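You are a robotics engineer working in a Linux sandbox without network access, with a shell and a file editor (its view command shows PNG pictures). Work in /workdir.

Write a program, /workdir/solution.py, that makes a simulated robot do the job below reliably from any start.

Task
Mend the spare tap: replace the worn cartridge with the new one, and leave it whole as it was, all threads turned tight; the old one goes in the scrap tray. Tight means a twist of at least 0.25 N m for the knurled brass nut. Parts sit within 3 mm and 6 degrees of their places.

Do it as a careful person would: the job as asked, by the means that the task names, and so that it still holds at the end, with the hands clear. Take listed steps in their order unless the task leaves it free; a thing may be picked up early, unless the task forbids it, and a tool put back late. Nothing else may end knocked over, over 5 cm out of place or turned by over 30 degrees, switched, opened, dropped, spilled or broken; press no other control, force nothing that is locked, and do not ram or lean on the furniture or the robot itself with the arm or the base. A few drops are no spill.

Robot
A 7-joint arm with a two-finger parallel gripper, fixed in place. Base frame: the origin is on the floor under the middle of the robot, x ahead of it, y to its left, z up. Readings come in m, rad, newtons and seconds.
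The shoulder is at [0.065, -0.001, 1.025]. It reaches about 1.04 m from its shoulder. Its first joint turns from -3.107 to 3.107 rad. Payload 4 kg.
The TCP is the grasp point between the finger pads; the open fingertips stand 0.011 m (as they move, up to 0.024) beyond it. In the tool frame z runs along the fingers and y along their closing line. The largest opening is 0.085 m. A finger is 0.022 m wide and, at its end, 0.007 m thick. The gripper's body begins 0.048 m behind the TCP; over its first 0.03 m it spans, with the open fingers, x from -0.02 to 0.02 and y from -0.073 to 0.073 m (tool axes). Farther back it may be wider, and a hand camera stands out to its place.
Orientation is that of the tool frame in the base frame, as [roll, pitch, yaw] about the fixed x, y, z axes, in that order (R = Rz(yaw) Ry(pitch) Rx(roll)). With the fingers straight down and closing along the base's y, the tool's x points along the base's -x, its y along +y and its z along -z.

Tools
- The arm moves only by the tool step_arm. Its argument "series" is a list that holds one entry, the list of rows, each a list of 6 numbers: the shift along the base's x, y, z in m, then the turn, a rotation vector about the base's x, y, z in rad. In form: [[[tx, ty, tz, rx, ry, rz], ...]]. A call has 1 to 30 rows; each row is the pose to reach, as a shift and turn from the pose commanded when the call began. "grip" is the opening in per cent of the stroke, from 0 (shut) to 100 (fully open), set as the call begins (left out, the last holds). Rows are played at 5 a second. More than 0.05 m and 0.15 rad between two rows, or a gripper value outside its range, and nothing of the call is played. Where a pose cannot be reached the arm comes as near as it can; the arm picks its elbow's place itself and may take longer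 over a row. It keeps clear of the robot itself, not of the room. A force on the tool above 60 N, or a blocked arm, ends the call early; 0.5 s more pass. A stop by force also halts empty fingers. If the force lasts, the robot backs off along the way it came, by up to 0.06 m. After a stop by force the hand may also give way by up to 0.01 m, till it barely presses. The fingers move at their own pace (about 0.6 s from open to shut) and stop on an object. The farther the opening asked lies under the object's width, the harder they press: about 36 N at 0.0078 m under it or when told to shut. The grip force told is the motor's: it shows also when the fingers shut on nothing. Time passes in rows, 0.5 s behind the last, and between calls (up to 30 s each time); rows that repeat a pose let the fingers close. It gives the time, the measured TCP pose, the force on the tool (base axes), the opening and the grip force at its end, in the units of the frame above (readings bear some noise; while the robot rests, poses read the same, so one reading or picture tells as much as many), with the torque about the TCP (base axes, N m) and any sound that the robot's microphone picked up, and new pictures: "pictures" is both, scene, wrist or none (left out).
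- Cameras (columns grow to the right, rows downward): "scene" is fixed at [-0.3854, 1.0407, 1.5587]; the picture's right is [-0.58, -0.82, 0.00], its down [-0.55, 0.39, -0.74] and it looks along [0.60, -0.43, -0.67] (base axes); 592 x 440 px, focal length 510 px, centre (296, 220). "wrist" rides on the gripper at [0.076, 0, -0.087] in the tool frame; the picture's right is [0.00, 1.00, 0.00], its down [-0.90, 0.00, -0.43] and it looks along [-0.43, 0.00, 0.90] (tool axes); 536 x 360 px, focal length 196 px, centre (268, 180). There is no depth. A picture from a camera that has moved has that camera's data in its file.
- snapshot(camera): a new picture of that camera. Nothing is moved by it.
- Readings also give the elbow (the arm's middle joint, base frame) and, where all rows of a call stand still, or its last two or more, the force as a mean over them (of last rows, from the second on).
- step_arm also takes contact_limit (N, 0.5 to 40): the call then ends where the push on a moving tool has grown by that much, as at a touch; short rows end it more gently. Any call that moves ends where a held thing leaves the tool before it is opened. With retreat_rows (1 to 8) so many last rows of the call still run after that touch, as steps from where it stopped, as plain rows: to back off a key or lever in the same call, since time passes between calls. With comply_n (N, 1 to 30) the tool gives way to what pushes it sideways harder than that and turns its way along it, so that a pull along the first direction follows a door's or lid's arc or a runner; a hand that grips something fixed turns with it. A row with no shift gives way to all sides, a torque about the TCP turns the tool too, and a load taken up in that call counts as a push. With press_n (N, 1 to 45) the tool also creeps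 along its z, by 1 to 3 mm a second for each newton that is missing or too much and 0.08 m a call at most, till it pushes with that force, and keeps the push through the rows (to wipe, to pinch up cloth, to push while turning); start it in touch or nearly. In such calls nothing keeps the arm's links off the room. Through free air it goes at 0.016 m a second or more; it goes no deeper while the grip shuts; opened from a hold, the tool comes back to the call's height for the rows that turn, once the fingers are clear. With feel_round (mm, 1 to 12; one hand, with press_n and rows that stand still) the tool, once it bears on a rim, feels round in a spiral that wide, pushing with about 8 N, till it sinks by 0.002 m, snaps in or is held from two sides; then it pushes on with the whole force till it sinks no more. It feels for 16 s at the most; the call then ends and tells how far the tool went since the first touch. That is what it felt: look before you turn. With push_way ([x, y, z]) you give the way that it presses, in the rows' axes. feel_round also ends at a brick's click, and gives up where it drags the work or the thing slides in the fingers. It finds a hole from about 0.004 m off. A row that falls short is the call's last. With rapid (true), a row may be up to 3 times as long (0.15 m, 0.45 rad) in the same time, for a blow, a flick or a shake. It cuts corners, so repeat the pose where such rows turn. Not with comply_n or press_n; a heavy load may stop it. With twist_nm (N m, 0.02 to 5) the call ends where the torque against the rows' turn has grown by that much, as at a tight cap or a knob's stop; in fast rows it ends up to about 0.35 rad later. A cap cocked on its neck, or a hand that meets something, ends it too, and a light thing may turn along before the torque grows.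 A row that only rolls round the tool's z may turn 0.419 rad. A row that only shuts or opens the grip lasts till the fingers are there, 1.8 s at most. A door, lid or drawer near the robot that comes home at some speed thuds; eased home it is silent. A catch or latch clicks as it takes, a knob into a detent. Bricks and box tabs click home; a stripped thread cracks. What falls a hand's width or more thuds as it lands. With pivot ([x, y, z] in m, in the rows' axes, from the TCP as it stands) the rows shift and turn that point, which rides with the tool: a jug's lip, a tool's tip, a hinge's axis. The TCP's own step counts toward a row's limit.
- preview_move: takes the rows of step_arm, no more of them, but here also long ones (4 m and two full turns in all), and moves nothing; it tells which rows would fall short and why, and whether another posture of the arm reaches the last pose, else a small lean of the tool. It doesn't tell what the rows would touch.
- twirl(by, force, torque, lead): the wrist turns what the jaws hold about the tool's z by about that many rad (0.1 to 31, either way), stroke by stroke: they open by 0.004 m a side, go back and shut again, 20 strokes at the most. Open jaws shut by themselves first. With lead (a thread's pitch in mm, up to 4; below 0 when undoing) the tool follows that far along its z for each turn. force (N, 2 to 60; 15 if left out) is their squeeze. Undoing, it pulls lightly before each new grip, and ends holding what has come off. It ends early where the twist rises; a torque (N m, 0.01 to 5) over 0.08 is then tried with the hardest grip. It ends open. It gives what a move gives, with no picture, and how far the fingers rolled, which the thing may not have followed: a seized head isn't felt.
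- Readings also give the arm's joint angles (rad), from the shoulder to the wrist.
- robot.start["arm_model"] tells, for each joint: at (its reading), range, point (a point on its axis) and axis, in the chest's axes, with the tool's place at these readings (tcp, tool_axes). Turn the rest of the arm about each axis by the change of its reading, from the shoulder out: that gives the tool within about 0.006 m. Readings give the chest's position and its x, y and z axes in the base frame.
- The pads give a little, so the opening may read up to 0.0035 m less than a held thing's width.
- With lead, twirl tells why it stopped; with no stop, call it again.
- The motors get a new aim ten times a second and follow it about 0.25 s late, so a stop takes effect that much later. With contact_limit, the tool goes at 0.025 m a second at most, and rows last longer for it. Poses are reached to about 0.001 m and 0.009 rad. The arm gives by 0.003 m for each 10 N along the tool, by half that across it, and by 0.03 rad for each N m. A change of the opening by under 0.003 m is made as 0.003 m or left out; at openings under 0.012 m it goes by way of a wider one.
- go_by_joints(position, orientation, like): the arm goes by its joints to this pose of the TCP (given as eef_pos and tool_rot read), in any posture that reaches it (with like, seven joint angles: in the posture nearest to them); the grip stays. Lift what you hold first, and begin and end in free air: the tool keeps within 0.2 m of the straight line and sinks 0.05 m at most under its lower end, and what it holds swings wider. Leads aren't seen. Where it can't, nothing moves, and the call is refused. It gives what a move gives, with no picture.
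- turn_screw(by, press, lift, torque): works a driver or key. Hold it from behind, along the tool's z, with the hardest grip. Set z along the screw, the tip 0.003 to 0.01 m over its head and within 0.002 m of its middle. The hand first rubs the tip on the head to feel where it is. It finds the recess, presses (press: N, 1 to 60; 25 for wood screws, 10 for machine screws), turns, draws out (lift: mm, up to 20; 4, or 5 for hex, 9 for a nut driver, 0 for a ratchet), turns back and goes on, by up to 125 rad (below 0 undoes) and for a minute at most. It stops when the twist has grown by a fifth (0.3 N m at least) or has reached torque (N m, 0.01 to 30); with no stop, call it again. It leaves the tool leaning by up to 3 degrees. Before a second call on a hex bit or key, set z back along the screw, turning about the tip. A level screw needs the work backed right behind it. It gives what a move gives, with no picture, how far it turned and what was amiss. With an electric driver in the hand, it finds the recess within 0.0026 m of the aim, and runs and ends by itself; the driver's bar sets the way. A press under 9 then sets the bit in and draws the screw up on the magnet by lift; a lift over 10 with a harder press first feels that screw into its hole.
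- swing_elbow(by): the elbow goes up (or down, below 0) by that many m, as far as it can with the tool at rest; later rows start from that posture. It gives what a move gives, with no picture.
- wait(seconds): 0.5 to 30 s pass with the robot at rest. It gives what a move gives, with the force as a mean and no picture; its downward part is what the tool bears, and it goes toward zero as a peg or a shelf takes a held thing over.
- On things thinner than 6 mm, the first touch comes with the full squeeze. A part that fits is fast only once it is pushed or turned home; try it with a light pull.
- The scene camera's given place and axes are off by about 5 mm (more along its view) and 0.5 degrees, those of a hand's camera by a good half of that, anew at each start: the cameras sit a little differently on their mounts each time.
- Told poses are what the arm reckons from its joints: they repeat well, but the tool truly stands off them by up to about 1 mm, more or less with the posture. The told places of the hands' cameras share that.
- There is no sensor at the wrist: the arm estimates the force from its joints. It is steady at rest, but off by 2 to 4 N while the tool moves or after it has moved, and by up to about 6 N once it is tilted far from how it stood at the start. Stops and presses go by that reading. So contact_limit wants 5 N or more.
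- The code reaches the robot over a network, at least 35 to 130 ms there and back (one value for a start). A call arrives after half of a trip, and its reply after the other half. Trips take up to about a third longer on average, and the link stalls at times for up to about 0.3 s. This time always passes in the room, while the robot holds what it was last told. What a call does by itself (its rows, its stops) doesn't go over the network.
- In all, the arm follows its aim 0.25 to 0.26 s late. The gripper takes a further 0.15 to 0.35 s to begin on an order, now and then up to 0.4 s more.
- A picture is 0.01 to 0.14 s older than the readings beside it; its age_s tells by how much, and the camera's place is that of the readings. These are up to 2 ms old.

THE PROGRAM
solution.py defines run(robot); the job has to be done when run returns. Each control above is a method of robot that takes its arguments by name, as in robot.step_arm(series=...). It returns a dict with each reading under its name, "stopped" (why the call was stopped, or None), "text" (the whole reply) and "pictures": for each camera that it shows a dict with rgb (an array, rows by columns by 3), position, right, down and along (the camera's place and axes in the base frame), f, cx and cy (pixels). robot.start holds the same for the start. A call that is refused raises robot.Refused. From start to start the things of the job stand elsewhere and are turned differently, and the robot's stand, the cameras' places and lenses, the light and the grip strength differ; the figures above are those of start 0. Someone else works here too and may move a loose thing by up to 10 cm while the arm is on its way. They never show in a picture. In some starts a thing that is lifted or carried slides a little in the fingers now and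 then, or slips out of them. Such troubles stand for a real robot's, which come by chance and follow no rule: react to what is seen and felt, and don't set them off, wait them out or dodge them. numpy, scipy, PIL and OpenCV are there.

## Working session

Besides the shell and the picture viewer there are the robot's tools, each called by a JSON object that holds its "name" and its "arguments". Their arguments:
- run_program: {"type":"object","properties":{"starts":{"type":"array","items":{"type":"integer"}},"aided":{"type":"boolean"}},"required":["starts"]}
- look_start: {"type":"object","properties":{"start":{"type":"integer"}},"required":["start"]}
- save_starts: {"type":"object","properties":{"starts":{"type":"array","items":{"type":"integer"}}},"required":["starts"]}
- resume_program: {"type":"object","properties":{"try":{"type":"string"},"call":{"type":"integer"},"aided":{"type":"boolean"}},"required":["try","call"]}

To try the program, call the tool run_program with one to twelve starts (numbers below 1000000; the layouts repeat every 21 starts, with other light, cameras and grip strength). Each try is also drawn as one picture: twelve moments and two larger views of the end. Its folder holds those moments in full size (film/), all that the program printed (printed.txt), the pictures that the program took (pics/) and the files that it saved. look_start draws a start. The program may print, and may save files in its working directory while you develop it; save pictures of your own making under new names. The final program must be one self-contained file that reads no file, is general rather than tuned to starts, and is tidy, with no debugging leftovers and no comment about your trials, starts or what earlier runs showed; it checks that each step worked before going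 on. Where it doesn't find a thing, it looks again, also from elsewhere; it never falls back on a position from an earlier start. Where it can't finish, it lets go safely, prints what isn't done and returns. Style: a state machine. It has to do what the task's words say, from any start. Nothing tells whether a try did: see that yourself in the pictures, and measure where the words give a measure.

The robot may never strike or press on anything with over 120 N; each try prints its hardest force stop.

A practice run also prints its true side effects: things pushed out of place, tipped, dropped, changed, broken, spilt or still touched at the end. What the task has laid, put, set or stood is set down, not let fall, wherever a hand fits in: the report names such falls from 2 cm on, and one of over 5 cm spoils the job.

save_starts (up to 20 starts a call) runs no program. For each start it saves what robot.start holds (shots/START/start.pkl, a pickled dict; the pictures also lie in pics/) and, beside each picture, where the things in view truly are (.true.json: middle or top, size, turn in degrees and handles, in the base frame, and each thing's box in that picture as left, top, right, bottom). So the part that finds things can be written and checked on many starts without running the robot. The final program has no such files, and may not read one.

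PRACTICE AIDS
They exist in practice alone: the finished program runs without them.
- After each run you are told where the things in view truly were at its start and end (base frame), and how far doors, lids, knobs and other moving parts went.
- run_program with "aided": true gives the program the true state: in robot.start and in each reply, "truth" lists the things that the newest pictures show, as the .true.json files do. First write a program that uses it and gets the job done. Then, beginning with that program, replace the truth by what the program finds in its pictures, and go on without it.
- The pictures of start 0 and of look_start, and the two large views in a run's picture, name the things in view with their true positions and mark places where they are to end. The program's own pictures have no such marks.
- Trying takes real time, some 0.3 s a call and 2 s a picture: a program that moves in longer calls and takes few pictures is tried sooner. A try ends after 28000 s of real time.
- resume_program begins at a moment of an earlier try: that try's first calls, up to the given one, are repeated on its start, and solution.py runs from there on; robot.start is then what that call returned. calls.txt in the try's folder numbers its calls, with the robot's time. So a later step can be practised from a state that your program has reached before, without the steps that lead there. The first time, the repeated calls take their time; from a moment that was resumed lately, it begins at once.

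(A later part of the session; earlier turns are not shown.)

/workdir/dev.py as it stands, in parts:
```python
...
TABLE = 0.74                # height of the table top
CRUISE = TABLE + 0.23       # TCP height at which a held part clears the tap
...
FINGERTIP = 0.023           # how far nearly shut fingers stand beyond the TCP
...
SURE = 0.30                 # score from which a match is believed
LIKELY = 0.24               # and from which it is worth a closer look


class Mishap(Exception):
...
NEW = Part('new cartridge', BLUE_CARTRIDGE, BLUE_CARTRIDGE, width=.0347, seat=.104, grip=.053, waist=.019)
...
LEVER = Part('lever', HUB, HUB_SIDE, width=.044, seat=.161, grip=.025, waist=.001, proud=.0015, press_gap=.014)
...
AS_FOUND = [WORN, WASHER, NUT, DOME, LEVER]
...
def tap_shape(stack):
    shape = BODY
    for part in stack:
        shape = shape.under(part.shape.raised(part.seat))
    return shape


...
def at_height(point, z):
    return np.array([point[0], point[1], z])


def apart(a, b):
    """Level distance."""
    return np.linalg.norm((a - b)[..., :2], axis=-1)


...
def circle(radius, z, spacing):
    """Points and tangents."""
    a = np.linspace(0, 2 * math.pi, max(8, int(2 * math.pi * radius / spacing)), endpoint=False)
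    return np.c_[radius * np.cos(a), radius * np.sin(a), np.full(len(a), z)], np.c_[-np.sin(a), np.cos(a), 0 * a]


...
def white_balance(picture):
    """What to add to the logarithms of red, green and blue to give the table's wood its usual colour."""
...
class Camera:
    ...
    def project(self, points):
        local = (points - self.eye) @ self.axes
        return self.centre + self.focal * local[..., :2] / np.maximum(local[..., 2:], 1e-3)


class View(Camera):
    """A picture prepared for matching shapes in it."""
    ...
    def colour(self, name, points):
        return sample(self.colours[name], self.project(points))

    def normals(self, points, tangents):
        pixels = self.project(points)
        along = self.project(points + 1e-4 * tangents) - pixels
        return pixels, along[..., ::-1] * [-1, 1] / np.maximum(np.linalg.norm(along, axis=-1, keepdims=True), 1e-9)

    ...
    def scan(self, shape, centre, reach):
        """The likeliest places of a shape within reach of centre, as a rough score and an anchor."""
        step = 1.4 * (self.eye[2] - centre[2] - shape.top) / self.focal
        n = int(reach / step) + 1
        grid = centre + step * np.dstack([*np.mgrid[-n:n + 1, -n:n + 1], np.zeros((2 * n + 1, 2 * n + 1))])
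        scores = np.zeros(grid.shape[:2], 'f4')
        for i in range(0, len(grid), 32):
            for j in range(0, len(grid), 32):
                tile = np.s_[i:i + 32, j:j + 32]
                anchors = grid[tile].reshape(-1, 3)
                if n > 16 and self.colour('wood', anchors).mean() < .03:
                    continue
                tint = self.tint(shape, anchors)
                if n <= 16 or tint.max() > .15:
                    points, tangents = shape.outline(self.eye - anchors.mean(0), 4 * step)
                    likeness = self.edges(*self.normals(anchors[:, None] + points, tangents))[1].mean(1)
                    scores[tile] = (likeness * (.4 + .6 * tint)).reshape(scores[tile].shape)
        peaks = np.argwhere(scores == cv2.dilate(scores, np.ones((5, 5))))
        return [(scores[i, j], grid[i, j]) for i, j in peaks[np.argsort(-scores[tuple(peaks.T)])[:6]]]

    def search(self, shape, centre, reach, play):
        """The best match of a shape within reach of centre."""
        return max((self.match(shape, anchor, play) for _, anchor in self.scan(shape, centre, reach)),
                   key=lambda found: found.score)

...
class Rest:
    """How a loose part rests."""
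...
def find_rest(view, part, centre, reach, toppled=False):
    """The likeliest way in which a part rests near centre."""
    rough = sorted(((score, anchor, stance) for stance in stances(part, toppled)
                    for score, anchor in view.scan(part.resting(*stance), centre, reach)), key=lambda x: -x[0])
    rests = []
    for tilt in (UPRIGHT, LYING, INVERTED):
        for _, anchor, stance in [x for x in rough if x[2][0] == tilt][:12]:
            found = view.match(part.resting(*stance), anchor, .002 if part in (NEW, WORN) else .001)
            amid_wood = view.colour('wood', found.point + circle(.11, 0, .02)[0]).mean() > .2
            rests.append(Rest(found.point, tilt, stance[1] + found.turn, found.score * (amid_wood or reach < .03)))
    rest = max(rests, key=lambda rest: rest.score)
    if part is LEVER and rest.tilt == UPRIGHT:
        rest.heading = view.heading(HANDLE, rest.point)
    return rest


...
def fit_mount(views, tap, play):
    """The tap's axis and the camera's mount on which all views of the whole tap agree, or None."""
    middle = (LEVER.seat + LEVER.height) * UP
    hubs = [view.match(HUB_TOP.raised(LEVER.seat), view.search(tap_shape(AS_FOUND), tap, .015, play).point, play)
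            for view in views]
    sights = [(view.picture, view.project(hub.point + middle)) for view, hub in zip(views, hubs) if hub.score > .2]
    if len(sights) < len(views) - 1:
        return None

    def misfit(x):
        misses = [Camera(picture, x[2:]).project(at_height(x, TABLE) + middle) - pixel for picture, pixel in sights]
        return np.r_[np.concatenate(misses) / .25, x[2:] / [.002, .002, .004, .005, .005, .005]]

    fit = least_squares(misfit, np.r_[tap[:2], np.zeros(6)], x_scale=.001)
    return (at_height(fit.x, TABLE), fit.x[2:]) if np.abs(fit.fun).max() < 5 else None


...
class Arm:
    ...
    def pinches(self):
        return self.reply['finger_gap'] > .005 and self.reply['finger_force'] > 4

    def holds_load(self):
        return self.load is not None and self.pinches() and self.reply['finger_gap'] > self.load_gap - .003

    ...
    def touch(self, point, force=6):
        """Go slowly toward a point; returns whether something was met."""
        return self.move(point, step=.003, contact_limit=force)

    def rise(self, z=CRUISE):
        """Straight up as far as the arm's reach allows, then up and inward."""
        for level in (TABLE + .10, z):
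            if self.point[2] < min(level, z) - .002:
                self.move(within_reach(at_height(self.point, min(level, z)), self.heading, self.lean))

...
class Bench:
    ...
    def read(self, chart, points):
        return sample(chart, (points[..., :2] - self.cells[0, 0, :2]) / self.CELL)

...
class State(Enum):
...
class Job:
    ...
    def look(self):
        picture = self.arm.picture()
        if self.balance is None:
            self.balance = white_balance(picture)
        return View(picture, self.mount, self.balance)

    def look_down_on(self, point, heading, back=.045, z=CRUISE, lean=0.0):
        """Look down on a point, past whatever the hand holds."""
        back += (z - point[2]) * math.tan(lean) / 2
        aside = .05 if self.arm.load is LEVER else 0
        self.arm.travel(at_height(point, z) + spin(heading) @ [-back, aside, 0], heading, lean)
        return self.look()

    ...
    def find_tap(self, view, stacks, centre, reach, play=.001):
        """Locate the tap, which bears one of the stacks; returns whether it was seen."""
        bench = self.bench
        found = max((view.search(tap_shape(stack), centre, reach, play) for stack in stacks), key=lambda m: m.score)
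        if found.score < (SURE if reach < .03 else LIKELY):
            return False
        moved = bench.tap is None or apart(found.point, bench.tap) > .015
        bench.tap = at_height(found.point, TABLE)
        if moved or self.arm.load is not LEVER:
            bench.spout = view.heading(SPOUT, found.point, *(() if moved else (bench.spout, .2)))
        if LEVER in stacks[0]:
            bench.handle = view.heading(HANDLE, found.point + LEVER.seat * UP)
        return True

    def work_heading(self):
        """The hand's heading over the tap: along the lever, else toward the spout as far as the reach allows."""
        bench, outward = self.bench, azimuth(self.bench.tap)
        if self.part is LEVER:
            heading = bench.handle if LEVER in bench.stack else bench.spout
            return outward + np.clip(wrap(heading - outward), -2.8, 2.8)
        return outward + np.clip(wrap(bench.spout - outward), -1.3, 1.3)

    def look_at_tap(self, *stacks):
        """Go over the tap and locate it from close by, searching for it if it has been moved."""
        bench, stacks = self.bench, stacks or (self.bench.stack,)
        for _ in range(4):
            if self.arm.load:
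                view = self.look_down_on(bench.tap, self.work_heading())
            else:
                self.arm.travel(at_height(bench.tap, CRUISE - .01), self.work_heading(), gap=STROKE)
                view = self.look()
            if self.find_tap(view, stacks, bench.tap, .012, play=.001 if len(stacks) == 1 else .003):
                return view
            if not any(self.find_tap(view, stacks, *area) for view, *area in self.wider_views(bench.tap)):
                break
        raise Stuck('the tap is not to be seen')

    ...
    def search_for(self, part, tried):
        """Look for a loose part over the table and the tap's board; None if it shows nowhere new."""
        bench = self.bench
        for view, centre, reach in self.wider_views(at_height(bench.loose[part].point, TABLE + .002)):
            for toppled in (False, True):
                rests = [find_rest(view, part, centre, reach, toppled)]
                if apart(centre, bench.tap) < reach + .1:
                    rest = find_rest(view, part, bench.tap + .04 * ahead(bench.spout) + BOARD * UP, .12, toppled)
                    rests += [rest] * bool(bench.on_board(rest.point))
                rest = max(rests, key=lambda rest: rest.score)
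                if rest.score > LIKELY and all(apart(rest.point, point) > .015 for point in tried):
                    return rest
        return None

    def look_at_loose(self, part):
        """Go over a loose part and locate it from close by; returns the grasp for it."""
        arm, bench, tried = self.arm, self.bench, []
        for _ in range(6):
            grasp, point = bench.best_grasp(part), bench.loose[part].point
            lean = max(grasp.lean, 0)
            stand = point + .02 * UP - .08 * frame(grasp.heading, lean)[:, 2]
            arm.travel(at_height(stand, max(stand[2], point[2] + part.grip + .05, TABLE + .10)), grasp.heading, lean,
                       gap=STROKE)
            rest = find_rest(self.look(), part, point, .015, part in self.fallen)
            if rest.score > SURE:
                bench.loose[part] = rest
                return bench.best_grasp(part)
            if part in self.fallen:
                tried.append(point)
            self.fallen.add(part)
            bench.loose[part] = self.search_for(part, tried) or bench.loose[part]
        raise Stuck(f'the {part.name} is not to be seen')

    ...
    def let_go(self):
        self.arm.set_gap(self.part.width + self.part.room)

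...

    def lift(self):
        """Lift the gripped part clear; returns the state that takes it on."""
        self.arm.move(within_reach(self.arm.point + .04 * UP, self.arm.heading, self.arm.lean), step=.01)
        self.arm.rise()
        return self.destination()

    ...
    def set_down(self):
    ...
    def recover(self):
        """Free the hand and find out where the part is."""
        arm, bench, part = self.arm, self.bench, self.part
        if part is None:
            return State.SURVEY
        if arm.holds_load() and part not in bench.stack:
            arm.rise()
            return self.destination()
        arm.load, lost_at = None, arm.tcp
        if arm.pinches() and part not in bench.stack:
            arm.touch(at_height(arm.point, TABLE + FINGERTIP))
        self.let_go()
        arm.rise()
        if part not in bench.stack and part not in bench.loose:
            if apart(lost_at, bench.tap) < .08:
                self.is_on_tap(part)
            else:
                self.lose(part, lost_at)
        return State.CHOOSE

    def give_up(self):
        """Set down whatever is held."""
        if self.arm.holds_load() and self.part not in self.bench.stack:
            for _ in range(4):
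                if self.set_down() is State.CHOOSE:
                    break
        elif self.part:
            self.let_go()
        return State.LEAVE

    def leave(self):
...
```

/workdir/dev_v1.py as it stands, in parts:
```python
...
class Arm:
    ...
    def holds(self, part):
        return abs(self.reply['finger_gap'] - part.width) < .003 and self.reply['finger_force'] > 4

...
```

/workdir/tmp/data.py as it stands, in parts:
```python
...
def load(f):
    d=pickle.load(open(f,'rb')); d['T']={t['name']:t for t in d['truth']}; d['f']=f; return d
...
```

```bash
cd /workdir && head -60 runs/018_start22/printed.txt; ls runs/018_start22; cat pk.py
```

```text
[0.0] survey  (pic 1)
   search 0.35 0.44 145 z 0.7373
   tap [0.3388, 0.5304] err [1.1, 3.3] spout err 0.8 5
   tray [0.497, 0.265, 0.744] [0.499, 0.261, 0.744]
   rest new cartridge 0.6 False 0.43 [0.0537, 0.6905, 0.7433] 0.0 0 err [-4.3, 4.5, -1.7] tilt 0 54.0 [0.058, 0.686, 0.781] 0.6
[6.4] calibrate  (pic 2)
   search 0.015 0.45 0 z 0.7364
   search 0.015 0.41 1 z 0.7389
   search 0.015 0.06 19 z 0.7408
   search 0.015 0.39 4 z 0.7405
   search 0.015 0.39 4 z 0.74
   search 0.015 0.38 2 z 0.7396
   cal [0.3377, 0.5282] [-1.3, 1.2, 0.2, -0.5, 2.7, 4.0] [-0.0, 0.1, 0.2, -0.1, 0.1, 0.1, -0.1, -0.0, -0.1, -0.0]
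   search 0.015 0.43 0 z 0.7396
   search 0.015 0.41 0 z 0.7398
   search 0.015 0.06 19 z 0.7402
   search 0.015 0.4 0 z 0.7404
   search 0.015 0.4 0 z 0.7403
   search 0.015 0.37 0 z 0.74
   cal [0.3377, 0.5281] [-1.4, 1.2, -0.1, -0.9, 3.2, 4.1] [-0.0, 0.0, 0.2, -0.1, 0.0, 0.2, -0.1, -0.1, -0.1, -0.1]
[28.9] take_off lever (pic 7)
   search 0.012 0.39 0 z 0.7404
   tap [0.3374, 0.5282] err [-0.3, 1.1] spout err 0.0 5
      ['heard: pop']  [0.3371, 0.5284, 0.9262]
[46.0] set_down lever (pic 8)
   spot [0.51, 0.435, 0.74] radius 0.626 edge 0.329 tall 0.284 turn -0.27 ease 0.029
   hold 0.53 d [-0.7, -0.1, -1.0] [0.7, -0.7] err [0.1, -0.2, -2.1] tilt 1
[53.9] set_down lever (pic 9)
   spot [0.345, 0.36, 0.74] radius 0.459 edge 0.161 tall 0.347 turn -0.27 ease 0.029
   hold 0.54 d [0.1, -0.0, 0.2] [1.2, -0.7] err [0.6, -0.8, -1.7] tilt 0
[60.1] set_down lever (pic 10)
   spot [0.66, 0.315, 0.74] radius 0.678 edge 0.242 tall 0.362 turn 0.0 ease 0.03
   hold 0.55 d [-0.2, -0.3, 0.2] [1.2, -0.7] err [-0.3, -0.0, -1.1] tilt 1
[66.6] set_down lever (pic 11)
   spot [0.675, 0.195, 0.74] radius 0.645 edge 0.15 tall 0.455 turn 0.0 ease 0.03
   hold 0.54 d [-0.5, -0.1, 0.1] [1.2, -0.6] err [-0.6, -0.6, -1.2] tilt 0
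[71.9] set_down lever (pic 12)
   spot [0.585, 0.09, 0.74] radius 0.533 edge 0.137 tall 0.589 turn 0.0 ease 0.03
   hold 0.57 d [-0.1, 0.3, -0.2] [2.0, -0.6] err [-0.0, 0.1, -1.3] tilt 0
[77.4] set_down lever (pic 13)
   spot [0.225, 0.39, 0.74] radius 0.423 edge 0.098 tall 0.341 turn -0.83 ease 0.026
   hold 0.56 d [0.7, 0.3, -0.3] [1.3, -0.5] err [-0.2, -0.6, -1.4] tilt 0
[84.5] set_down lever (pic 14)
   spot [0.03, 0.585, 0.74] radius 0.586 edge 0.095 tall 0.312 turn 0.27 ease 0.029
   hold 0.49 d [0.9, 0.1, -0.3] [0.5, -0.3] err [1.5, 0.1, -2.4] tilt 0
[91.9] set_down lever (pic 15)
   spot [-0.06, 0.66, 0.74] radius 0.671 edge 0.084 tall 0.308 turn -0.27 ease 0.029
   hold 0.52 d [-0.0, -0.4, -0.1] [0.4, -0.2] err [1.1, -0.3, -2.0] tilt 1
[97.5] set_down lever (pic 16)
   spot [0.6, 0.39, 0.74] radius 0.666 edge 0.336 tall 0.336 turn 0.0 ease 0.03
   hold 0.57 d [-1.1, 0.2, 0.3] [3.3, -1.4] err [-0.5, -0.3, -4.4] tilt 2
[106.8] set_down lever (pic 17)
   spot [0.345, 0.255, 0.74] radius 0.382 edge 0.088 tall 0.452 turn 1.92 ease 0.026
   hold 0.58 d [0.1, 0.4, 0.2] [0.5, -1.3] err [0.8, -0.0, -1.9] tilt 1
[115.6] set_down lever (pic 18)
   spot [0.435, 0.39, 0.74] radius 0.541 edge 0.245 tall 0.314 turn 0.27 ease 0.018
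   hold 0.55 d [0.1, -0.7, -0.1] [0.1, -1.4] err [1.0, -0.5, -2.2] tilt 1
[123.0] set_down lever (pic 19)
   spot [0.6, 0.165, 0.74] radius 0.565 edge 0.182 tall 0.518 turn -0.83 ease 0.028
   hold 0.58 d [-1.3, 0.4, 0.2] [1.1, -1.4] err [0.1, -0.2, -1.5] tilt 1
001_survey_.pkl
002_calibrate_.pkl
003_calibrate_.pkl
004_calibrate_.pkl
005_calibrate_.pkl
006_calibrate_.pkl
007_take_off_lever.pkl
008_set_down_lever.pkl
009_set_down_lever.pkl
010_set_down_lever.pkl
011_set_down_lever.pkl
012_set_down_lever.pkl
013_set_down_lever.pkl
014_set_down_lever.pkl
015_set_down_lever.pkl
016_set_down_lever.pkl
017_set_down_lever.pkl
018_set_down_lever.pkl
019_set_down_lever.pkl
020_set_down_lever.pkl
021_set_down_lever.pkl
022_set_down_lever.pkl
023_set_down_lever.pkl
calls.txt
chart.png
film
film.png
pics
printed.txt
solution.py
import sys,cv2,pickle,numpy as np
# usage: pk.py out cols scale box files(pkl)...
out,cols,sc,box=sys.argv[1],int(sys.argv[2]),float(sys.argv[3]),sys.argv[4]
ims=[]
for f in sys.argv[5:]:
    im=pickle.load(open(f,'rb'))['pic']['rgb'][:,:,::-1]
    if box!='-':
        x0,y0,x1,y1=map(int,box.split(',')); im=im[y0:y1,x0:x1]
    im=cv2.resize(im,None,fx=sc,fy=sc,interpolation=cv2.INTER_CUBIC)
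    cv2.putText(im,f.split('/')[-2][-8:]+' '+f.split('/')[-1][:-4],(4,14),0,0.45,(0,255,255),1)
    ims.append(im)
while len(ims)%cols: ims.append(ims[0]*0)
cv2.imwrite(out,np.vstack([np.hstack(ims[i:i+cols]) for i in range(0,len(ims),cols)]))
```

```bash
cd /workdir && cat > tmp/t7.py <<'E'
import sys,pickle,cv2,numpy as np
sys.path.insert(0,'.')
from dev import *
ims=[]
for f,spot in (('runs/018_start22/008_set_down_lever.pkl',[.51,.435,.74]),('runs/018_start22/009_set_down_lever.pkl',[.345,.36,.74]),('runs/018_start29/012_set_down_lever.pkl',[.195,.42,.74]),('runs/018_start22/003_calibrate_.pkl',[.3377,.5282,.92])):
    d=pickle.load(open(f,'rb')); v=View(d['pic'],d['mount'],d['balance'])
    patch=np.vstack([circle(r,0,.006)[0] for r in (.008,.02,.032)])
    print(np.mean(v.colour('wood',spot+patch)>.02), d['balance'])
    im=d['pic']['rgb'][:,:,::-1].copy()
    for p in v.project(spot+patch): cv2.circle(im,tuple(int(x) for x in p),1,(0,255,0),-1)
    ims.append(np.hstack([im,np.dstack([(v.colours['wood']*255).astype('u1')]*3)]))
cv2.imwrite('tmp/a.png',np.vstack(ims))
E
python tmp/t7.py; grep -n "def set_down" -A32 dev_v1.py
```

```text
0.7540983606557377 [-0.0360131   0.         -0.00962272]
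0.7213114754098361 [-0.0360131   0.         -0.00962272]
0.639344262295082 [ 0.01777104  0.         -0.02123895]
0.5901639344262295 [-0.0360131   0.         -0.00962272]
972:    def set_down(self):
973-        arm, bench, part = self.arm, self.bench, self.part
974-        spot = bench.free_spot(part, arm.point)
975-        heading = bench.best_heading(part, self.hold, spot)
976-        if self.hold.lean > .2:
977-            arm.travel(self.hold.tcp(at_height(spot, TABLE + .18), heading) - .04 * ahead(heading), heading, arm.lean)
978-            view = self.look()
979-        else:
980-            view = self.look_down_on(spot, heading)
981-        self.check_hold(view)
982-        patch = np.vstack([circle(radius, 0, .006)[0] for radius in (.008, .02, .032)])
983-        if np.mean(view.colour('wood', spot + patch) > .02) > .8:
984-            arm.travel(self.hold.tcp(at_height(spot, TABLE + .10), heading), heading, self.hold.lean)
985-            if abs(self.lower_onto(spot, arm.heading, TABLE + .04)) < .007:
986-                self.let_go()
987-                bench.loose[part] = spot
988-                if part is LEVER:
989-                    bench.handle = heading + self.hold.twist
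990-                arm.move(arm.point - .05 * arm.axes[:, 2], step=.02)
991-                return State.CHOOSE
992-        bench.rule_out(spot)
993-        return State.SET_DOWN
994-
995-    def scrap(self):
996-        arm, bench = self.arm, self.bench
997-        view = self.look_down_on(bench.tray, azimuth(bench.tray), back=.065)
998-        self.check_hold(view)
999-        tray = view.tray()
1000-        for view, *_ in self.wider_views(bench.tray) if tray is None else ():
1001-            tray = view.tray()
1002-            if tray is not None:
1003-                break
1004-        if tray is None:
```

View /workdir/tmp/a.png

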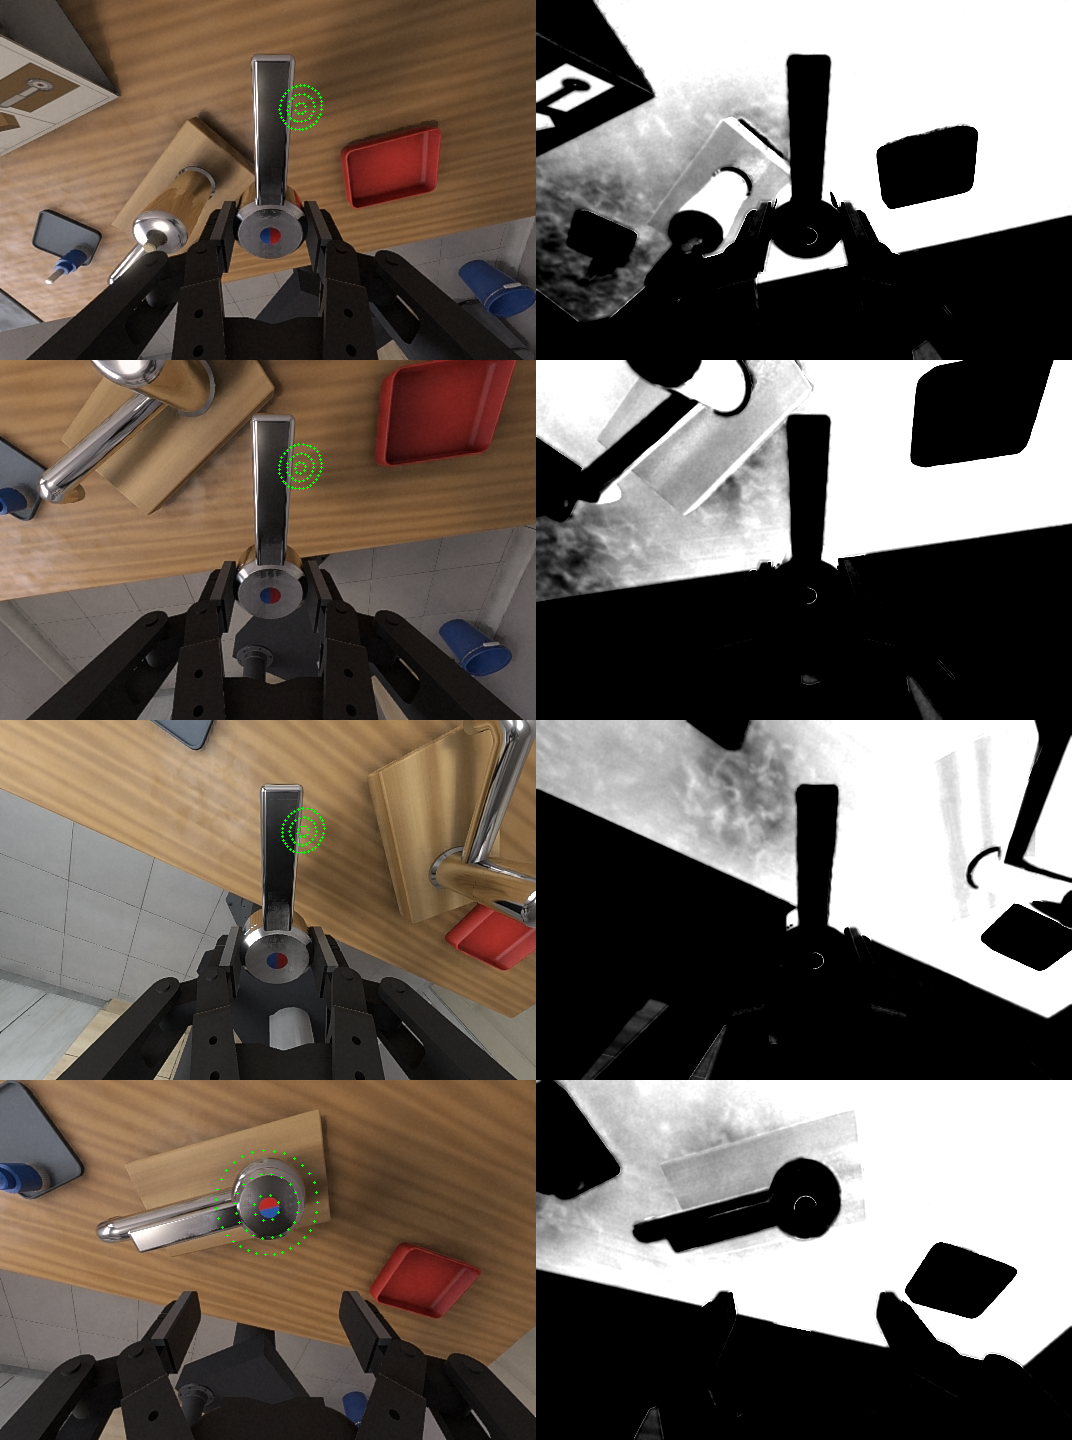

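```bash
cd /workdir && ls -l --time-style=full-iso runs/018_start22/001* runs/018_start22/023* runs/018_start29/001* runs/018_start29/023* runs/018_start2*/film.png; nproc; python - <<'E'
import re
s=open('dev.py').read()
s=s.replace("""        scores = np.zeros(grid.shape[:2], 'f4')
        for i in range(0, len(grid), 32):
            for j in range(0, len(grid), 32):
                tile = np.s_[i:i + 32, j:j + 32]
                anchors = grid[tile].reshape(-1, 3)
                if n > 16 and self.colour('wood', anchors).mean() < .03:
                    continue
                tint = self.tint(shape, anchors)
                if n <= 16 or tint.max() > .15:
""","""        scores = np.zeros(grid.shape[:2], 'f4')
        for i in range(0, len(grid), 32):
            for j in range(0, len(grid), 32):
                tile = np.s_[i:i + 32, j:j + 32]
                anchors = grid[tile].reshape(-1, 3)
                if reach > NEARBY and self.wood_round(anchors.mean(0)) < .1:
                    continue
                tint = self.tint(shape, anchors)
                if reach <= NEARBY or tint.max() > .15:
""")
s=s.replace("""    def normals(self, points, tangents):
        pixels""","""    def wood_round(self, point):
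        \"\"\"The share of wood that shows a hand's width round a point.\"\"\"
        return self.colour('wood', point + circle(.11, 0, .02)[0]).mean()

    def normals(self, points, tangents):
        pixels""")
s=s.replace("""            amid_wood = view.colour('wood', found.point + circle(.11, 0, .02)[0]).mean() > .2
            rests.append(Rest(found.point, tilt, stance[1] + found.turn, found.score * (amid_wood or reach < .03)))
""","""            on_table = reach <= NEARBY or view.wood_round(found.point) > .2
            rests.append(Rest(found.point, tilt, stance[1] + found.turn, found.score * on_table))
""")
s=s.replace("(SURE if reach < .03 else LIKELY)","(SURE if reach <= NEARBY else LIKELY)")
s=s.replace("""LIKELY = 0.24               # and from which it is worth a closer look
""","""LIKELY = 0.24               # and from which it is worth a closer look
NEARBY = 0.015              # how far round its known place a close look searches for a thing
""")
s=s.replace("view.search(tap_shape(AS_FOUND), tap, .015, play)","view.search(tap_shape(AS_FOUND), tap, NEARBY, play)")
s=s.replace("find_rest(self.look(), part, point, .015, part in self.fallen)","find_rest(self.look(), part, point, NEARBY, part in self.fallen)")
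s=s.replace("self.find_tap(view, stacks, bench.tap, .012, play=","self.find_tap(view, stacks, bench.tap, NEARBY, play=")
s=s.replace("moved = bench.tap is None or apart(found.point, bench.tap) > .015","moved = bench.tap is None or apart(found.point, bench.tap) > NEARBY")
s=s.replace("all(apart(rest.point, point) > .015 for point in tried)","all(apart(rest.point, point) > NEARBY for point in tried)")
s=s.replace("""    def look_down_on(self, point, heading, back=.045, z=CRUISE, lean=0.0):
        \"\"\"Look down on a point, past whatever the hand holds.\"\"\"
        back += (z - point[2]) * math.tan(lean) / 2
        aside = .05 if self.arm.load is LEVER else 0
""","""    def look_down_on(self, point, heading, back=.045, aside=.08, z=CRUISE, lean=0.0):
        \"\"\"Look down on a point, past whatever the hand holds; only the lever's handle calls for a step aside.\"\"\"
        back += (z - point[2]) * math.tan(lean) / 2
        aside *= self.arm.load is LEVER
""")
s=s.replace("view = self.look_down_on(bench.tap, self.work_heading())","view = self.look_down_on(bench.tap, self.work_heading(), aside=.05)")
s=s.replace("""        if self.arm.holds_load() and self.part not in self.bench.stack:
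            for _ in range(4):
                if self.set_down() is State.CHOOSE:
                    break
        elif self.part:
            self.let_go()
        return State.LEAVE
""","""        for _ in range(4):
            if self.arm.holds_load() and self.part not in self.bench.stack:
                self.set_down()
        if self.part:
            self.free_hand()
        return State.LEAVE
""")
s=s.replace("""        arm.load, lost_at = None, arm.tcp
        if arm.pinches() and part not in bench.stack:
            arm.touch(at_height(arm.point, TABLE + FINGERTIP))
        self.let_go()
        arm.rise()
""","""        lost_at = arm.tcp
        self.free_hand()
""")
s=s.replace("""    def lift(self):
        \"\"\"Lift the gripped""","""    def free_hand(self):
        \"\"\"Lower anything that is still in the fingers till it bears, let go and rise.\"\"\"
        arm = self.arm
        arm.load = None
        if arm.pinches() and self.part not in self.bench.stack:
            arm.touch(at_height(arm.point, TABLE + FINGERTIP))
        self.let_go()
        arm.rise()

    def lift(self):
        \"\"\"Lift the gripped""")
open('dev.py','w').write(s)
E
grep -n "\.015\b" dev.py; cat tmp/t6.py
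```

```text
-rw-r--r-- 1 agent agent  580559 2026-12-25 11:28:28.008920386 +0000 runs/018_start22/001_survey_.pkl
-rw-r--r-- 1 agent agent  581141 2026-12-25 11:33:42.448502662 +0000 runs/018_start22/023_set_down_lever.pkl
-rw-r--r-- 1 agent agent 1479785 1970-01-01 00:00:00.000000000 +0000 runs/018_start22/film.png
-rw-r--r-- 1 agent agent  580435 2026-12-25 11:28:29.107242952 +0000 runs/018_start29/001_survey_.pkl
-rw-r--r-- 1 agent agent  580878 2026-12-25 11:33:29.843105062 +0000 runs/018_start29/023_set_down_lever.pkl
-rw-r--r-- 1 agent agent 1388114 1970-01-01 00:00:00.000000000 +0000 runs/018_start29/film.png
2
31:NEARBY = 0.015              # how far round its known place a close look searches for a thing
138:BLUE_CARTRIDGE = replace(CARTRIDGE, colours=(('blue', .0175, .024), ('blue', .015, .038), ('blue', .009, .046)))
142:NUT_SIDE = NUT_TOP.under(Shape(rings=((.021, 0),), colours=(('brass', .0244, .015), ('brass', .017, 0))))
144:                 (('grey', .015, .043), ('grey', .02, .043)))
783:                value -= .015 * twist
import sys; sys.path.insert(0,'/workdir')
from dev import *
import pickle,glob,time
fs=sorted(glob.glob('runs/017_start3/*.pkl')); D=[pickle.load(open(f,'rb')) for f in fs]
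bal=white_balance(D[0]['pic']); mount=np.zeros(6); tap=D[1]['tap']
for play in(.004,.001):
    views=[View(d['pic'],mount,bal) for d in D[:6]]; tap,mount=fit_mount(views,tap,play); print(tap,mount*1000)
b=Bench(); b.tap=tap; b.spout=D[7]['spout']; b.tray=views[0].tray(); b.loose[NEW]=find_rest(views[0],NEW,at_height(views[0].eye,TABLE+.003),.6); print(b.loose)
b.chart_table(views); im=np.dstack([b.bare*120,(b.from_edge>0)*80,(b.from_tall==0)*255]).astype('u1')
for p in AS_FOUND[:0:-1]+[NEW]:
    t=time.time(); h=Hold(np.array([0,0,p.grip])); 
    if p is NEW: g=b.best_grasp(NEW); print(g); h=g.hold
    spot,hd=b.free_spot(p,h,tap if p is not NEW else g.tcp); b.loose[p]=Rest(spot,0,hd); b.stack=b.stack[:-1]; print(p.name,spot,apart(spot,SHOULDER),hd-azimuth(spot),b.read(b.from_edge,spot),b.best_heading(p,h,spot)[0],time.time()-t)
for a,c,half,_ in b.obstacles(): cv2.line(im,*[tuple(((x[:2]+1.2)/.005).astype(int).tolist()) for x in(a,c)],(0,255,255),max(1,int(2*half/.005)))
cv2.circle(im,(252,240),136,(255,255,255)); cv2.imwrite('tmp/a.png',cv2.resize(im[::-1][:260,160:],None,fx=3,fy=3))
```

```bash
cd /workdir && cat > tmp/t8.py <<'E'
import sys; sys.path.insert(0,'/workdir')
from dev import *
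import pickle,glob,time
P={p.name:p for p in AS_FOUND+[NEW]}
for run in sys.argv[1:]:
  for f in sorted(glob.glob(f'runs/{run}/*.pkl')):
    d=pickle.load(open(f,'rb'))
    if d.get('tap') is None: continue
    bal=d.get('balance'); bal=white_balance(d['pic']) if bal is None else bal
    v=View(d['pic'],d['mount'],bal); name=f.split('/')[-1]
    if any(k in name for k in('calibrate','take_off','fit','inspect')):
        m=v.search(tap_shape([P[x] for x in d['stack']]),d['tap'],NEARBY,.001); print(name,round(m.score,2),round(1000*apart(m.point,d['tap']),1))
    elif 'pick_up' in name:
        l=d['loose'][d['part']]; l=l[0] if isinstance(l,tuple) else l
        r=find_rest(v,P[d['part']],l,NEARBY); print(name,round(r.score,2),round(1000*apart(r.point,l),1))
E
python tmp/t8.py 017_start3 018_start22 018_start29
```

```text
002_calibrate_.pkl 0.33 1.3
003_calibrate_.pkl 0.28 2.1
004_calibrate_.pkl 0.34 2.3
005_calibrate_.pkl 0.21 2.5
006_calibrate_.pkl 0.31 2.2
007_take_off_lever.pkl 0.4 0.2
009_take_off_dome.pkl 0.43 0.2
011_take_off_nut.pkl 0.6 0.3
013_take_off_washer.pkl 0.54 0.2
015_take_off_worn.pkl 0.56 0.1
017_pick_up_new.pkl 0.51 0.7
019_pick_up_new.pkl 0.56 0.4
020_fit_new.pkl 0.61 0.5
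021_inspect_new.pkl 0.55 0.2
022_pick_up_washer.pkl 0.61 1.2
023_fit_washer.pkl 0.57 0.2
024_inspect_washer.pkl 0.51 0.5
025_pick_up_nut.pkl 0.68 0.7
026_pick_up_nut.pkl 0.66 8.2
027_fit_nut.pkl 0.58 0.5
028_inspect_nut.pkl 0.56 0.5
029_pick_up_dome.pkl 0.4 0.9
030_fit_dome.pkl 0.61 0.4
031_inspect_dome.pkl 0.43 0.4
032_pick_up_lever.pkl 0.48 0.8
033_pick_up_lever.pkl 0.03 10.0
034_pick_up_lever.pkl 0.04 3.5
035_pick_up_lever.pkl 0.04 5.0
036_pick_up_lever.pkl 0.04 0.9
037_pick_up_lever.pkl 0.04 23.1
038_pick_up_lever.pkl 0.33 0.4
039_fit_lever.pkl 0.37 0.6
040_inspect_lever.pkl 0.47 0.2
002_calibrate_.pkl 0.4 1.2
003_calibrate_.pkl 0.44 1.1
004_calibrate_.pkl 0.4 3.6
005_calibrate_.pkl 0.39 3.6
006_calibrate_.pkl 0.38 1.8
007_take_off_lever.pkl 0.39 0.3
002_calibrate_.pkl 0.51 1.8
003_calibrate_.pkl 0.52 1.9
004_calibrate_.pkl 0.48 10.3
005_calibrate_.pkl 0.43 10.2
006_calibrate_.pkl 0.43 8.3
007_take_off_lever.pkl 0.47 0.5
```

```bash
cd /workdir && cat dev.py shim.py > solution.py
```

```text
(no output)
```

{"name": "run_program", "arguments": {"starts": [23,25,27,29], "aided": true}}

```text
start 23: the program ran to its end; ended at 595 s after 311 calls; force stops 0; side effects: none; picture: runs/019_start23/film.png
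truly, at the start (base frame, m): spare tap middle [0.199, 0.471, 0.806], turned 13.0 degrees; new cartridge middle [0.063, 0.63, 0.781], turned -13.0 degrees; chrome dome middle [0.251, 0.483, 0.879], turned 13.0 degrees; tap lever middle [0.219, 0.476, 0.918], turned 13.0 degrees; scrap top [0.479, 0.162, 0.744], turned -70.0 degrees; spares insert middle [0.042, 0.671, 0.744], turned -17.0 degrees
truly, at the end (base frame, m): spare tap middle [0.199, 0.471, 0.806], turned 13.0 degrees; chrome dome middle [0.251, 0.483, 0.879], turned 8.0 degrees; tap lever middle [0.219, 0.477, 0.918], turned 12.0 degrees; worn cartridge middle [0.479, 0.162, 0.78], turned -108.0 degrees; scrap top [0.479, 0.162, 0.744], turned -70.0 degrees
.05 0.0482
   roll -5.4 421.8 j 0.463 -2.684 [0.2508, 0.4842, 0.8883] [-3.7, -0.7, 1.7] -0.12 0.0482
   roll -5.4 439.0 j 0.454 -2.702 [0.2509, 0.4841, 0.8871] [-0.6, 0.2, 0.0] -0.07 0.049
   roll -2.03 451.2 j 0.019 -1.262 [0.2515, 0.4833, 0.8866] [-0.2, -4.9, 0.1] -0.04 0.0479
   twirl (5, 0.35) True 471.3 ['fingers rolled: 1.623', 'strokes: 3', 'stopped: the twist at the wrist rose to the torque asked for'] [0.2504, 0.4839, 0.8867] [-0.11, 0.02, -0.16]
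   twirl (0.5, 0.35) True 486.9 ['fingers rolled: 0.017', 'strokes: 2', 'stopped: the twist at the wrist rose to the torque asked for'] [0.2497, 0.484, 0.8868] [-0.14, -0.18, -0.15]
[487.9] inspect nut (pic 25)
   search 0.015 0.6 0 z 0.7404
   search 0.015 0.14 1 z 0.7414
   tap [0.2509, 0.4845] err [-0.3, 1.4] spout err -0.2 3
   search 0.005 0.54 0 z 0.8603
   TRUE [0.861, 0.89] tilt 0 yaw-tap 6
[496.5] pick_up dome (pic 26)
   grasp turn -0.27 lean 0 release 0 ease 0.03
   rest dome 0.015 False 0.52 [0.4203, 0.4958, 0.7399] 0.0 0 err [0.3, 0.8, -0.1] tilt 0 -92.0 [0.42, 0.495, 0.761] 0.2
   grasp turn -0.2 lean 0 release 0 ease 0.03
[515.4] fit dome (pic 27)
   search 0.015 0.52 0 z 0.7406
   tap [0.251, 0.4845] err [-0.2, 1.5] spout err -0.3 3
   hold 0.52 d [-0.8, 0.8, -0.8] [0.7, -0.0] err [-0.1, 0.7, -0.3] tilt 0
   lowered, excess 0.7 gap 0.0562 30.5 F [-1.3, -1.0, -0.5]
[529.5] press dome (pic 28)
      ['heard: snap'] 21 [0.2508, 0.4851, 0.9245]
[541.8] inspect dome (pic 28)
   search 0.015 0.46 4 z 0.7347
   search 0.015 0.12 9 z 0.7379
   tap [0.2539, 0.482] err [2.7, -1.1] spout err -0.7 4
   search 0.005 0.45 0 z 0.853
   TRUE [0.858, 0.901] tilt 0 yaw-tap -5
[543.3] pick_up lever (pic 29)
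   grasp turn 0.0 lean 0 release 0 ease 0.03
   rest lever 0.015 False 0.47 [0.3153, 0.3302, 0.7398] 0.0 52 err [0.6, 0.7, -0.2] tilt 0 -127.0 [0.334, 0.355, 0.756] 0.2
   grasp turn 0.0 lean 0 release 0 ease 0.03
[562.2] fit lever (pic 30)
   search 0.015 0.48 4 z 0.7395
   tap [0.2509, 0.4847] err [-0.2, 1.6] spout err -0.7 4
   hold 0.52 d [-1.3, 0.5, -1.2] [1.1, 0.2] err [-1.5, 0.7, -1.1] tilt 0
   lowered, excess 1.0 gap 0.0439 30.7 F [-0.7, -0.4, -0.1]
[575.5] press lever (pic 31)
      ['heard: snap'] 21 [0.2502, 0.4853, 0.9501]
[587.7] inspect lever (pic 31)
   search 0.015 0.42 1 z 0.7405
   search 0.015 0.26 13 z 0.7406
   tap [0.2509, 0.4836] err [-0.2, 0.5] spout err -0.5 5
   search 0.005 0.48 0 z 0.9011
   TRUE [0.901, 0.934] tilt 0 yaw-tap -1
[589.2] leave lever (pic 32)
The tap is mended.

start 25: the program ran to its end; ended at 677 s after 360 calls; force stops 0; side effects: none; picture: runs/019_start25/film.png
truly, at the start (base frame, m): spare tap middle [0.302, 0.501, 0.806], turned -23.0 degrees; new cartridge middle [-0.031, 0.716, 0.781], turned 135.0 degrees; chrome dome middle [0.351, 0.48, 0.879], turned -23.0 degrees; tap lever middle [0.321, 0.493, 0.918], turned -23.0 degrees; scrap top [0.403, 0.212, 0.744], turned -51.0 degrees; scrap tray middle [0.403, 0.212, 0.755], turned -51.0 degrees
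truly, at the end (base frame, m): spare tap middle [0.301, 0.498, 0.806], turned -21.0 degrees; chrome dome middle [0.351, 0.48, 0.879], turned -13.0 degrees; tap lever middle [0.321, 0.491, 0.918], turned -21.0 degrees; worn cartridge middle [0.405, 0.213, 0.78], turned -122.0 degrees; scrap top [0.403, 0.212, 0.744], turned -51.0 degrees; scrap tray middle [0.403, 0.212, 0.755], turned -51.0 degrees
[0.8, -2.8, 1.5] 0.11 0.0487
   roll -5.4 509.0 j 0.445 -2.705 [0.351, 0.4814, 0.8884] [3.8, -1.5, 0.3] -0.08 0.0479
   roll -5.4 523.7 j 0.456 -2.69 [0.3511, 0.4812, 0.8869] [1.3, -2.7, 0.2] 0.03 0.0484
   roll -2.03 536.4 j 0.045 -1.232 [0.3513, 0.4807, 0.8863] [1.4, -1.2, 1.6] -0.06 0.0487
   twirl (5, 0.35) True 556.6 ['fingers rolled: 1.518', 'strokes: 3', 'stopped: the twist at the wrist rose to the torque asked for'] [0.3507, 0.4805, 0.8865] [-0.25, 0.08, 0.01]
   twirl (0.5, 0.35) True 570.1 ['fingers rolled: 0.017', 'strokes: 2', 'stopped: the twist at the wrist rose to the torque asked for'] [0.3501, 0.4809, 0.8865] [-0.23, 0.05, 0.1]
[571.1] inspect nut (pic 29)
   search 0.015 0.58 1 z 0.7409
   search 0.015 0.14 1 z 0.742
   tap [0.3506, 0.4804] err [-0.4, 1.6] spout err 0.5 3
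   search 0.005 0.51 1 z 0.8607
   TRUE [0.861, 0.89] tilt 0 yaw-tap -70
[579.8] pick_up dome (pic 30)
   grasp turn 1.0 lean 0 release 0 ease 0.03
   rest dome 0.015 False 0.4 [0.2854, 0.3452, 0.7397] 0.0 0 err [-0.6, 0.2, -0.3] tilt 0 -33.0 [0.286, 0.345, 0.761] 0.2
   grasp turn 1.0 lean 0 release 0 ease 0.03
[598.1] fit dome (pic 31)
   search 0.015 0.58 0 z 0.7408
   tap [0.3506, 0.4805] err [-0.3, 1.7] spout err 0.4 3
   hold 0.48 d [-0.8, 0.2, -1.2] [0.9, -0.0] err [-0.1, -0.0, -0.6] tilt 0
   lowered, excess 0.8 gap 0.0557 43.5 F [0.8, -0.5, 0.5]
[612.3] press dome (pic 32)
      ['heard: snap'] 21 [0.351, 0.4808, 0.9241]
[625.1] inspect dome (pic 32)
   search 0.015 0.49 1 z 0.7389
   search 0.015 0.11 9 z 0.7382
   tap [0.3512, 0.4796] err [0.3, 0.8] spout err 0.3 4
   search 0.005 0.44 0 z 0.8564
   TRUE [0.858, 0.901] tilt 0 yaw-tap 8
[626.6] pick_up lever (pic 33)
   grasp turn -0.28 lean 0 release 0 ease 0.03
   rest lever 0.015 False 0.48 [0.5261, 0.3905, 0.7402] 0.0 24 err [0.1, 0.1, 0.2] tilt 0 -155.0 [0.555, 0.404, 0.756] 0.2
   grasp turn -0.29 lean 0 release 0 ease 0.03
[646.5] fit lever (pic 34)
   search 0.015 0.48 1 z 0.7398
   tap [0.3513, 0.4805] err [0.4, 1.7] spout err 0.3 4
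   hold 0.49 d [-1.3, 0.2, -0.1] [1.2, 0.9] err [-0.5, -0.1, -0.9] tilt 0
   lowered, excess 0.6 gap 0.044 43.8 F [-0.2, -0.8, 1.2]
[659.6] press lever (pic 35)
      ['heard: snap'] 21 [0.352, 0.48, 0.9499]
[670.1] inspect lever (pic 35)
   search 0.015 0.4 1 z 0.7406
   search 0.015 0.22 15 z 0.7401
   tap [0.3513, 0.4795] err [0.4, 0.7] spout err 0.2 5
   search 0.005 0.45 0 z 0.9017
   TRUE [0.901, 0.934] tilt 0 yaw-tap 0
[671.6] leave lever (pic 36)
The tap is mended.

start 27: the program ran to its end; ended at 632 s after 344 calls; force stops 0; side effects: none; picture: runs/019_start27/film.png
truly, at the start (base frame, m): spare tap middle [0.37, 0.621, 0.806], turned -49.0 degrees; new cartridge middle [0.044, 0.736, 0.781], turned -43.0 degrees; chrome dome middle [0.404, 0.58, 0.879], turned -49.0 degrees; tap lever middle [0.383, 0.605, 0.918], turned -49.0 degrees; scrap top [0.458, 0.314, 0.744], turned -79.0 degrees; scrap tray middle [0.458, 0.314, 0.755], turned -79.0 degrees
truly, at the end (base frame, m): spare tap middle [0.37, 0.62, 0.806], turned -49.0 degrees; chrome dome middle [0.404, 0.58, 0.879], turned -45.0 degrees; tap lever middle [0.383, 0.604, 0.918], turned -50.0 degrees; worn cartridge middle [0.46, 0.313, 0.78], turned -142.0 degrees; scrap top [0.458, 0.314, 0.744], turned -79.0 degrees; scrap tray middle [0.458, 0.314, 0.755], turned -79.0 degrees
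.9, 0.0] -0.01 0.0485
   roll -5.4 456.4 j 1.035 -2.66 [0.4044, 0.5803, 0.8892] [1.0, -3.1, -0.6] 0.02 0.0485
   roll -5.4 474.3 j 1.122 -2.691 [0.4041, 0.5796, 0.8871] [2.4, -5.0, -0.2] 0.04 0.0485
   roll -2.03 486.8 j 0.175 -1.285 [0.4048, 0.5799, 0.8867] [-0.3, -2.0, 2.0] 0.24 0.0485
   twirl (5, 0.35) True 517.1 ['fingers rolled: 1.798', 'strokes: 4', 'stopped: the twist at the wrist rose to the torque asked for'] [0.404, 0.5799, 0.889] [0.02, 0.3, -0.04]
   twirl (0.5, 0.35) True 530.4 ['fingers rolled: 0.017', 'strokes: 2', 'stopped: the twist at the wrist rose to the torque asked for'] [0.4045, 0.5803, 0.8867] [-0.01, 0.39, 0.11]
[531.4] inspect nut (pic 27)
   search 0.015 0.6 0 z 0.7404
   search 0.015 0.14 1 z 0.7413
   tap [0.4039, 0.5806] err [-1.2, 1.0] spout err -0.8 3
   search 0.005 0.52 0 z 0.8602
   TRUE [0.861, 0.89] tilt 0 yaw-tap 26
[536.1] pick_up dome (pic 28)
   grasp turn 0.2 lean 0 release 0 ease 0.03
   rest dome 0.015 False 0.42 [0.2706, 0.5097, 0.7392] 0.0 0 err [-0.4, -0.3, -0.8] tilt 0 -96.0 [0.271, 0.51, 0.761] 0.2
   grasp turn 0.2 lean 0 release 0 ease 0.03
[555.7] fit dome (pic 29)
   search 0.015 0.57 0 z 0.7405
   tap [0.4041, 0.581] err [-1.0, 1.4] spout err -0.9 3
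   hold 0.47 d [-0.3, 0.3, -1.0] [0.6, -0.0] err [0.0, 0.8, 0.1] tilt 0
   lowered, excess -0.5 gap 0.0557 40.8 F [0.5, -0.8, -0.4]
[569.4] press dome (pic 30)
      ['heard: snap'] 21 [0.4045, 0.5811, 0.9241]
[582.3] inspect dome (pic 30)
   search 0.015 0.49 2 z 0.7372
   search 0.015 0.11 9 z 0.7371
   tap [0.4048, 0.5793] err [-0.3, -0.3] spout err -0.7 4
   search 0.005 0.45 0 z 0.8548
   TRUE [0.858, 0.901] tilt 0 yaw-tap 4
[583.8] pick_up lever (pic 31)
   grasp turn 0.0 lean 0 release 0 ease 0.03
   rest lever 0.015 False 0.51 [0.1651, 0.6147, 0.7398] 0.0 81 err [0.1, 0.3, -0.2] tilt 0 -99.0 [0.17, 0.646, 0.756] 0.2
   grasp turn 0.0 lean 0 release 0 ease 0.03
[601.8] fit lever (pic 32)
   search 0.015 0.42 1 z 0.7394
   tap [0.4046, 0.5805] err [-0.5, 0.9] spout err -0.7 4
   hold 0.52 d [0.7, 0.0, -1.0] [1.3, -0.2] err [-0.1, 0.7, -0.7] tilt 0
   lowered, excess 0.6 gap 0.0441 40.4 F [1.0, 0.0, -1.4]
[613.2] press lever (pic 33)
      ['heard: snap'] 21 [0.4042, 0.5809, 0.9499]
[626.0] inspect lever (pic 33)
   search 0.015 0.42 0 z 0.7401
   search 0.015 0.25 20 z 0.7342
   tap [0.4045, 0.5801] err [-0.6, 0.5] spout err -0.8 5
   search 0.005 0.49 0 z 0.9016
   TRUE [0.901, 0.934] tilt 0 yaw-tap -1
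[627.5] leave lever (pic 34)
The tap is mended.

start 29: the program ran to its end; ended at 578 s after 316 calls; force stops 0; side effects: none; picture: runs/019_start29/film.png
truly, at the start (base frame, m): spare tap middle [0.372, 0.363, 0.806], turned -81.0 degrees; new cartridge middle [0.131, 0.619, 0.781], turned 130.0 degrees; chrome dome middle [0.38, 0.311, 0.879], turned -81.0 degrees; tap lever middle [0.376, 0.343, 0.918], turned -81.0 degrees; scrap top [0.49, 0.136, 0.744], turned -44.0 degrees
truly, at the end (base frame, m): spare tap middle [0.372, 0.363, 0.806], turned -81.0 degrees; chrome dome middle [0.38, 0.311, 0.879], turned -77.0 degrees; tap lever middle [0.376, 0.342, 0.918], turned -82.0 degrees; worn cartridge middle [0.492, 0.135, 0.78], turned -162.0 degrees; scrap top [0.49, 0.136, 0.744], turned -44.0 degrees; scrap tray middle [0.49, 0.136, 0.755], turned -44.0 degrees
6, 0.4] -0.07 0.0488
   roll -5.4 413.3 j 0.559 -2.69 [0.3798, 0.3101, 0.8883] [-0.1, -3.1, 0.2] -0.01 0.048
   roll -5.4 430.6 j 0.543 -2.697 [0.3802, 0.3104, 0.8865] [2.2, -3.1, -0.4] -0.12 0.0484
   roll -2.03 440.8 j 0.105 -1.272 [0.3809, 0.3101, 0.8865] [3.4, -2.4, 0.2] 0.05 0.0484
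   twirl (5, 0.35) True 461.0 ['fingers rolled: 1.868', 'strokes: 3', 'stopped: the twist at the wrist rose to the torque asked for'] [0.3802, 0.3103, 0.8859] [-0.06, 0.03, 0.1]
   twirl (0.5, 0.35) True 476.6 ['fingers rolled: 0.017', 'strokes: 2', 'stopped: the twist at the wrist rose to the torque asked for'] [0.3803, 0.311, 0.8862] [-0.02, 0.09, -0.01]
[477.6] inspect nut (pic 25)
   search 0.015 0.6 0 z 0.7394
   search 0.015 0.14 1 z 0.7401
   tap [0.3796, 0.3112] err [-0.7, 1.0] spout err -1.1 3
   search 0.005 0.55 0 z 0.8597
   TRUE [0.861, 0.89] tilt 0 yaw-tap -55
[486.1] pick_up dome (pic 26)
   grasp turn 0.2 lean 0 release 0 ease 0.03
   rest dome 0.015 False 0.48 [0.5401, 0.2704, 0.7395] 0.0 0 err [0.1, 0.4, -0.5] tilt 0 -135.0 [0.54, 0.27, 0.761] 0.1
   grasp turn 0.2 lean 0 release 0 ease 0.03
[505.0] fit dome (pic 27)
   search 0.015 0.58 0 z 0.74
   tap [0.3796, 0.3111] err [-0.8, 1.0] spout err -1.2 3
   hold 0.55 d [0.3, 0.1, -0.8] [1.2, -0.0] err [0.0, -0.2, -0.9] tilt 0
   lowered, excess 0.3 gap 0.0558 29.3 F [0.7, -0.1, 0.0]
[518.7] press dome (pic 28)
      ['heard: snap'] 21 [0.3801, 0.3114, 0.9245]
[529.7] inspect dome (pic 28)
   search 0.015 0.54 1 z 0.7383
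   search 0.015 0.12 8 z 0.7385
   tap [0.38, 0.3105] err [-0.4, 0.3] spout err -1.0 4
   search 0.005 0.5 0 z 0.8563
   TRUE [0.858, 0.901] tilt 0 yaw-tap 4
[531.3] pick_up lever (pic 29)
   grasp turn -0.01 lean 0 release 0 ease 0.03
   rest lever 0.015 False 0.51 [0.5416, 0.3607, 0.7396] 0.0 36 err [0.1, -0.0, -0.4] tilt 0 -143.0 [0.567, 0.38, 0.756] 0.1
   grasp turn -0.01 lean 0 release 0 ease 0.03
[549.2] fit lever (pic 30)
   search 0.015 0.41 1 z 0.7388
   tap [0.3802, 0.311] err [-0.2, 0.8] spout err -1.0 4
   hold 0.54 d [0.3, -0.0, -0.4] [0.8, 0.4] err [-0.6, -0.6, -0.2] tilt 0
   lowered, excess -0.3 gap 0.0441 28.6 F [-0.2, 1.9, 1.3]
[560.4] press lever (pic 31)
      ['heard: snap'] 21 [0.3812, 0.3107, 0.9501]
[572.7] inspect lever (pic 31)
   search 0.015 0.47 1 z 0.7393
   search 0.015 0.24 15 z 0.7404
   tap [0.3802, 0.3104] err [-0.2, 0.2] spout err -0.8 5
   search 0.005 0.53 1 z 0.901
   TRUE [0.901, 0.934] tilt 0 yaw-tap -1
[574.1] leave lever (pic 32)
The tap is mended.
```

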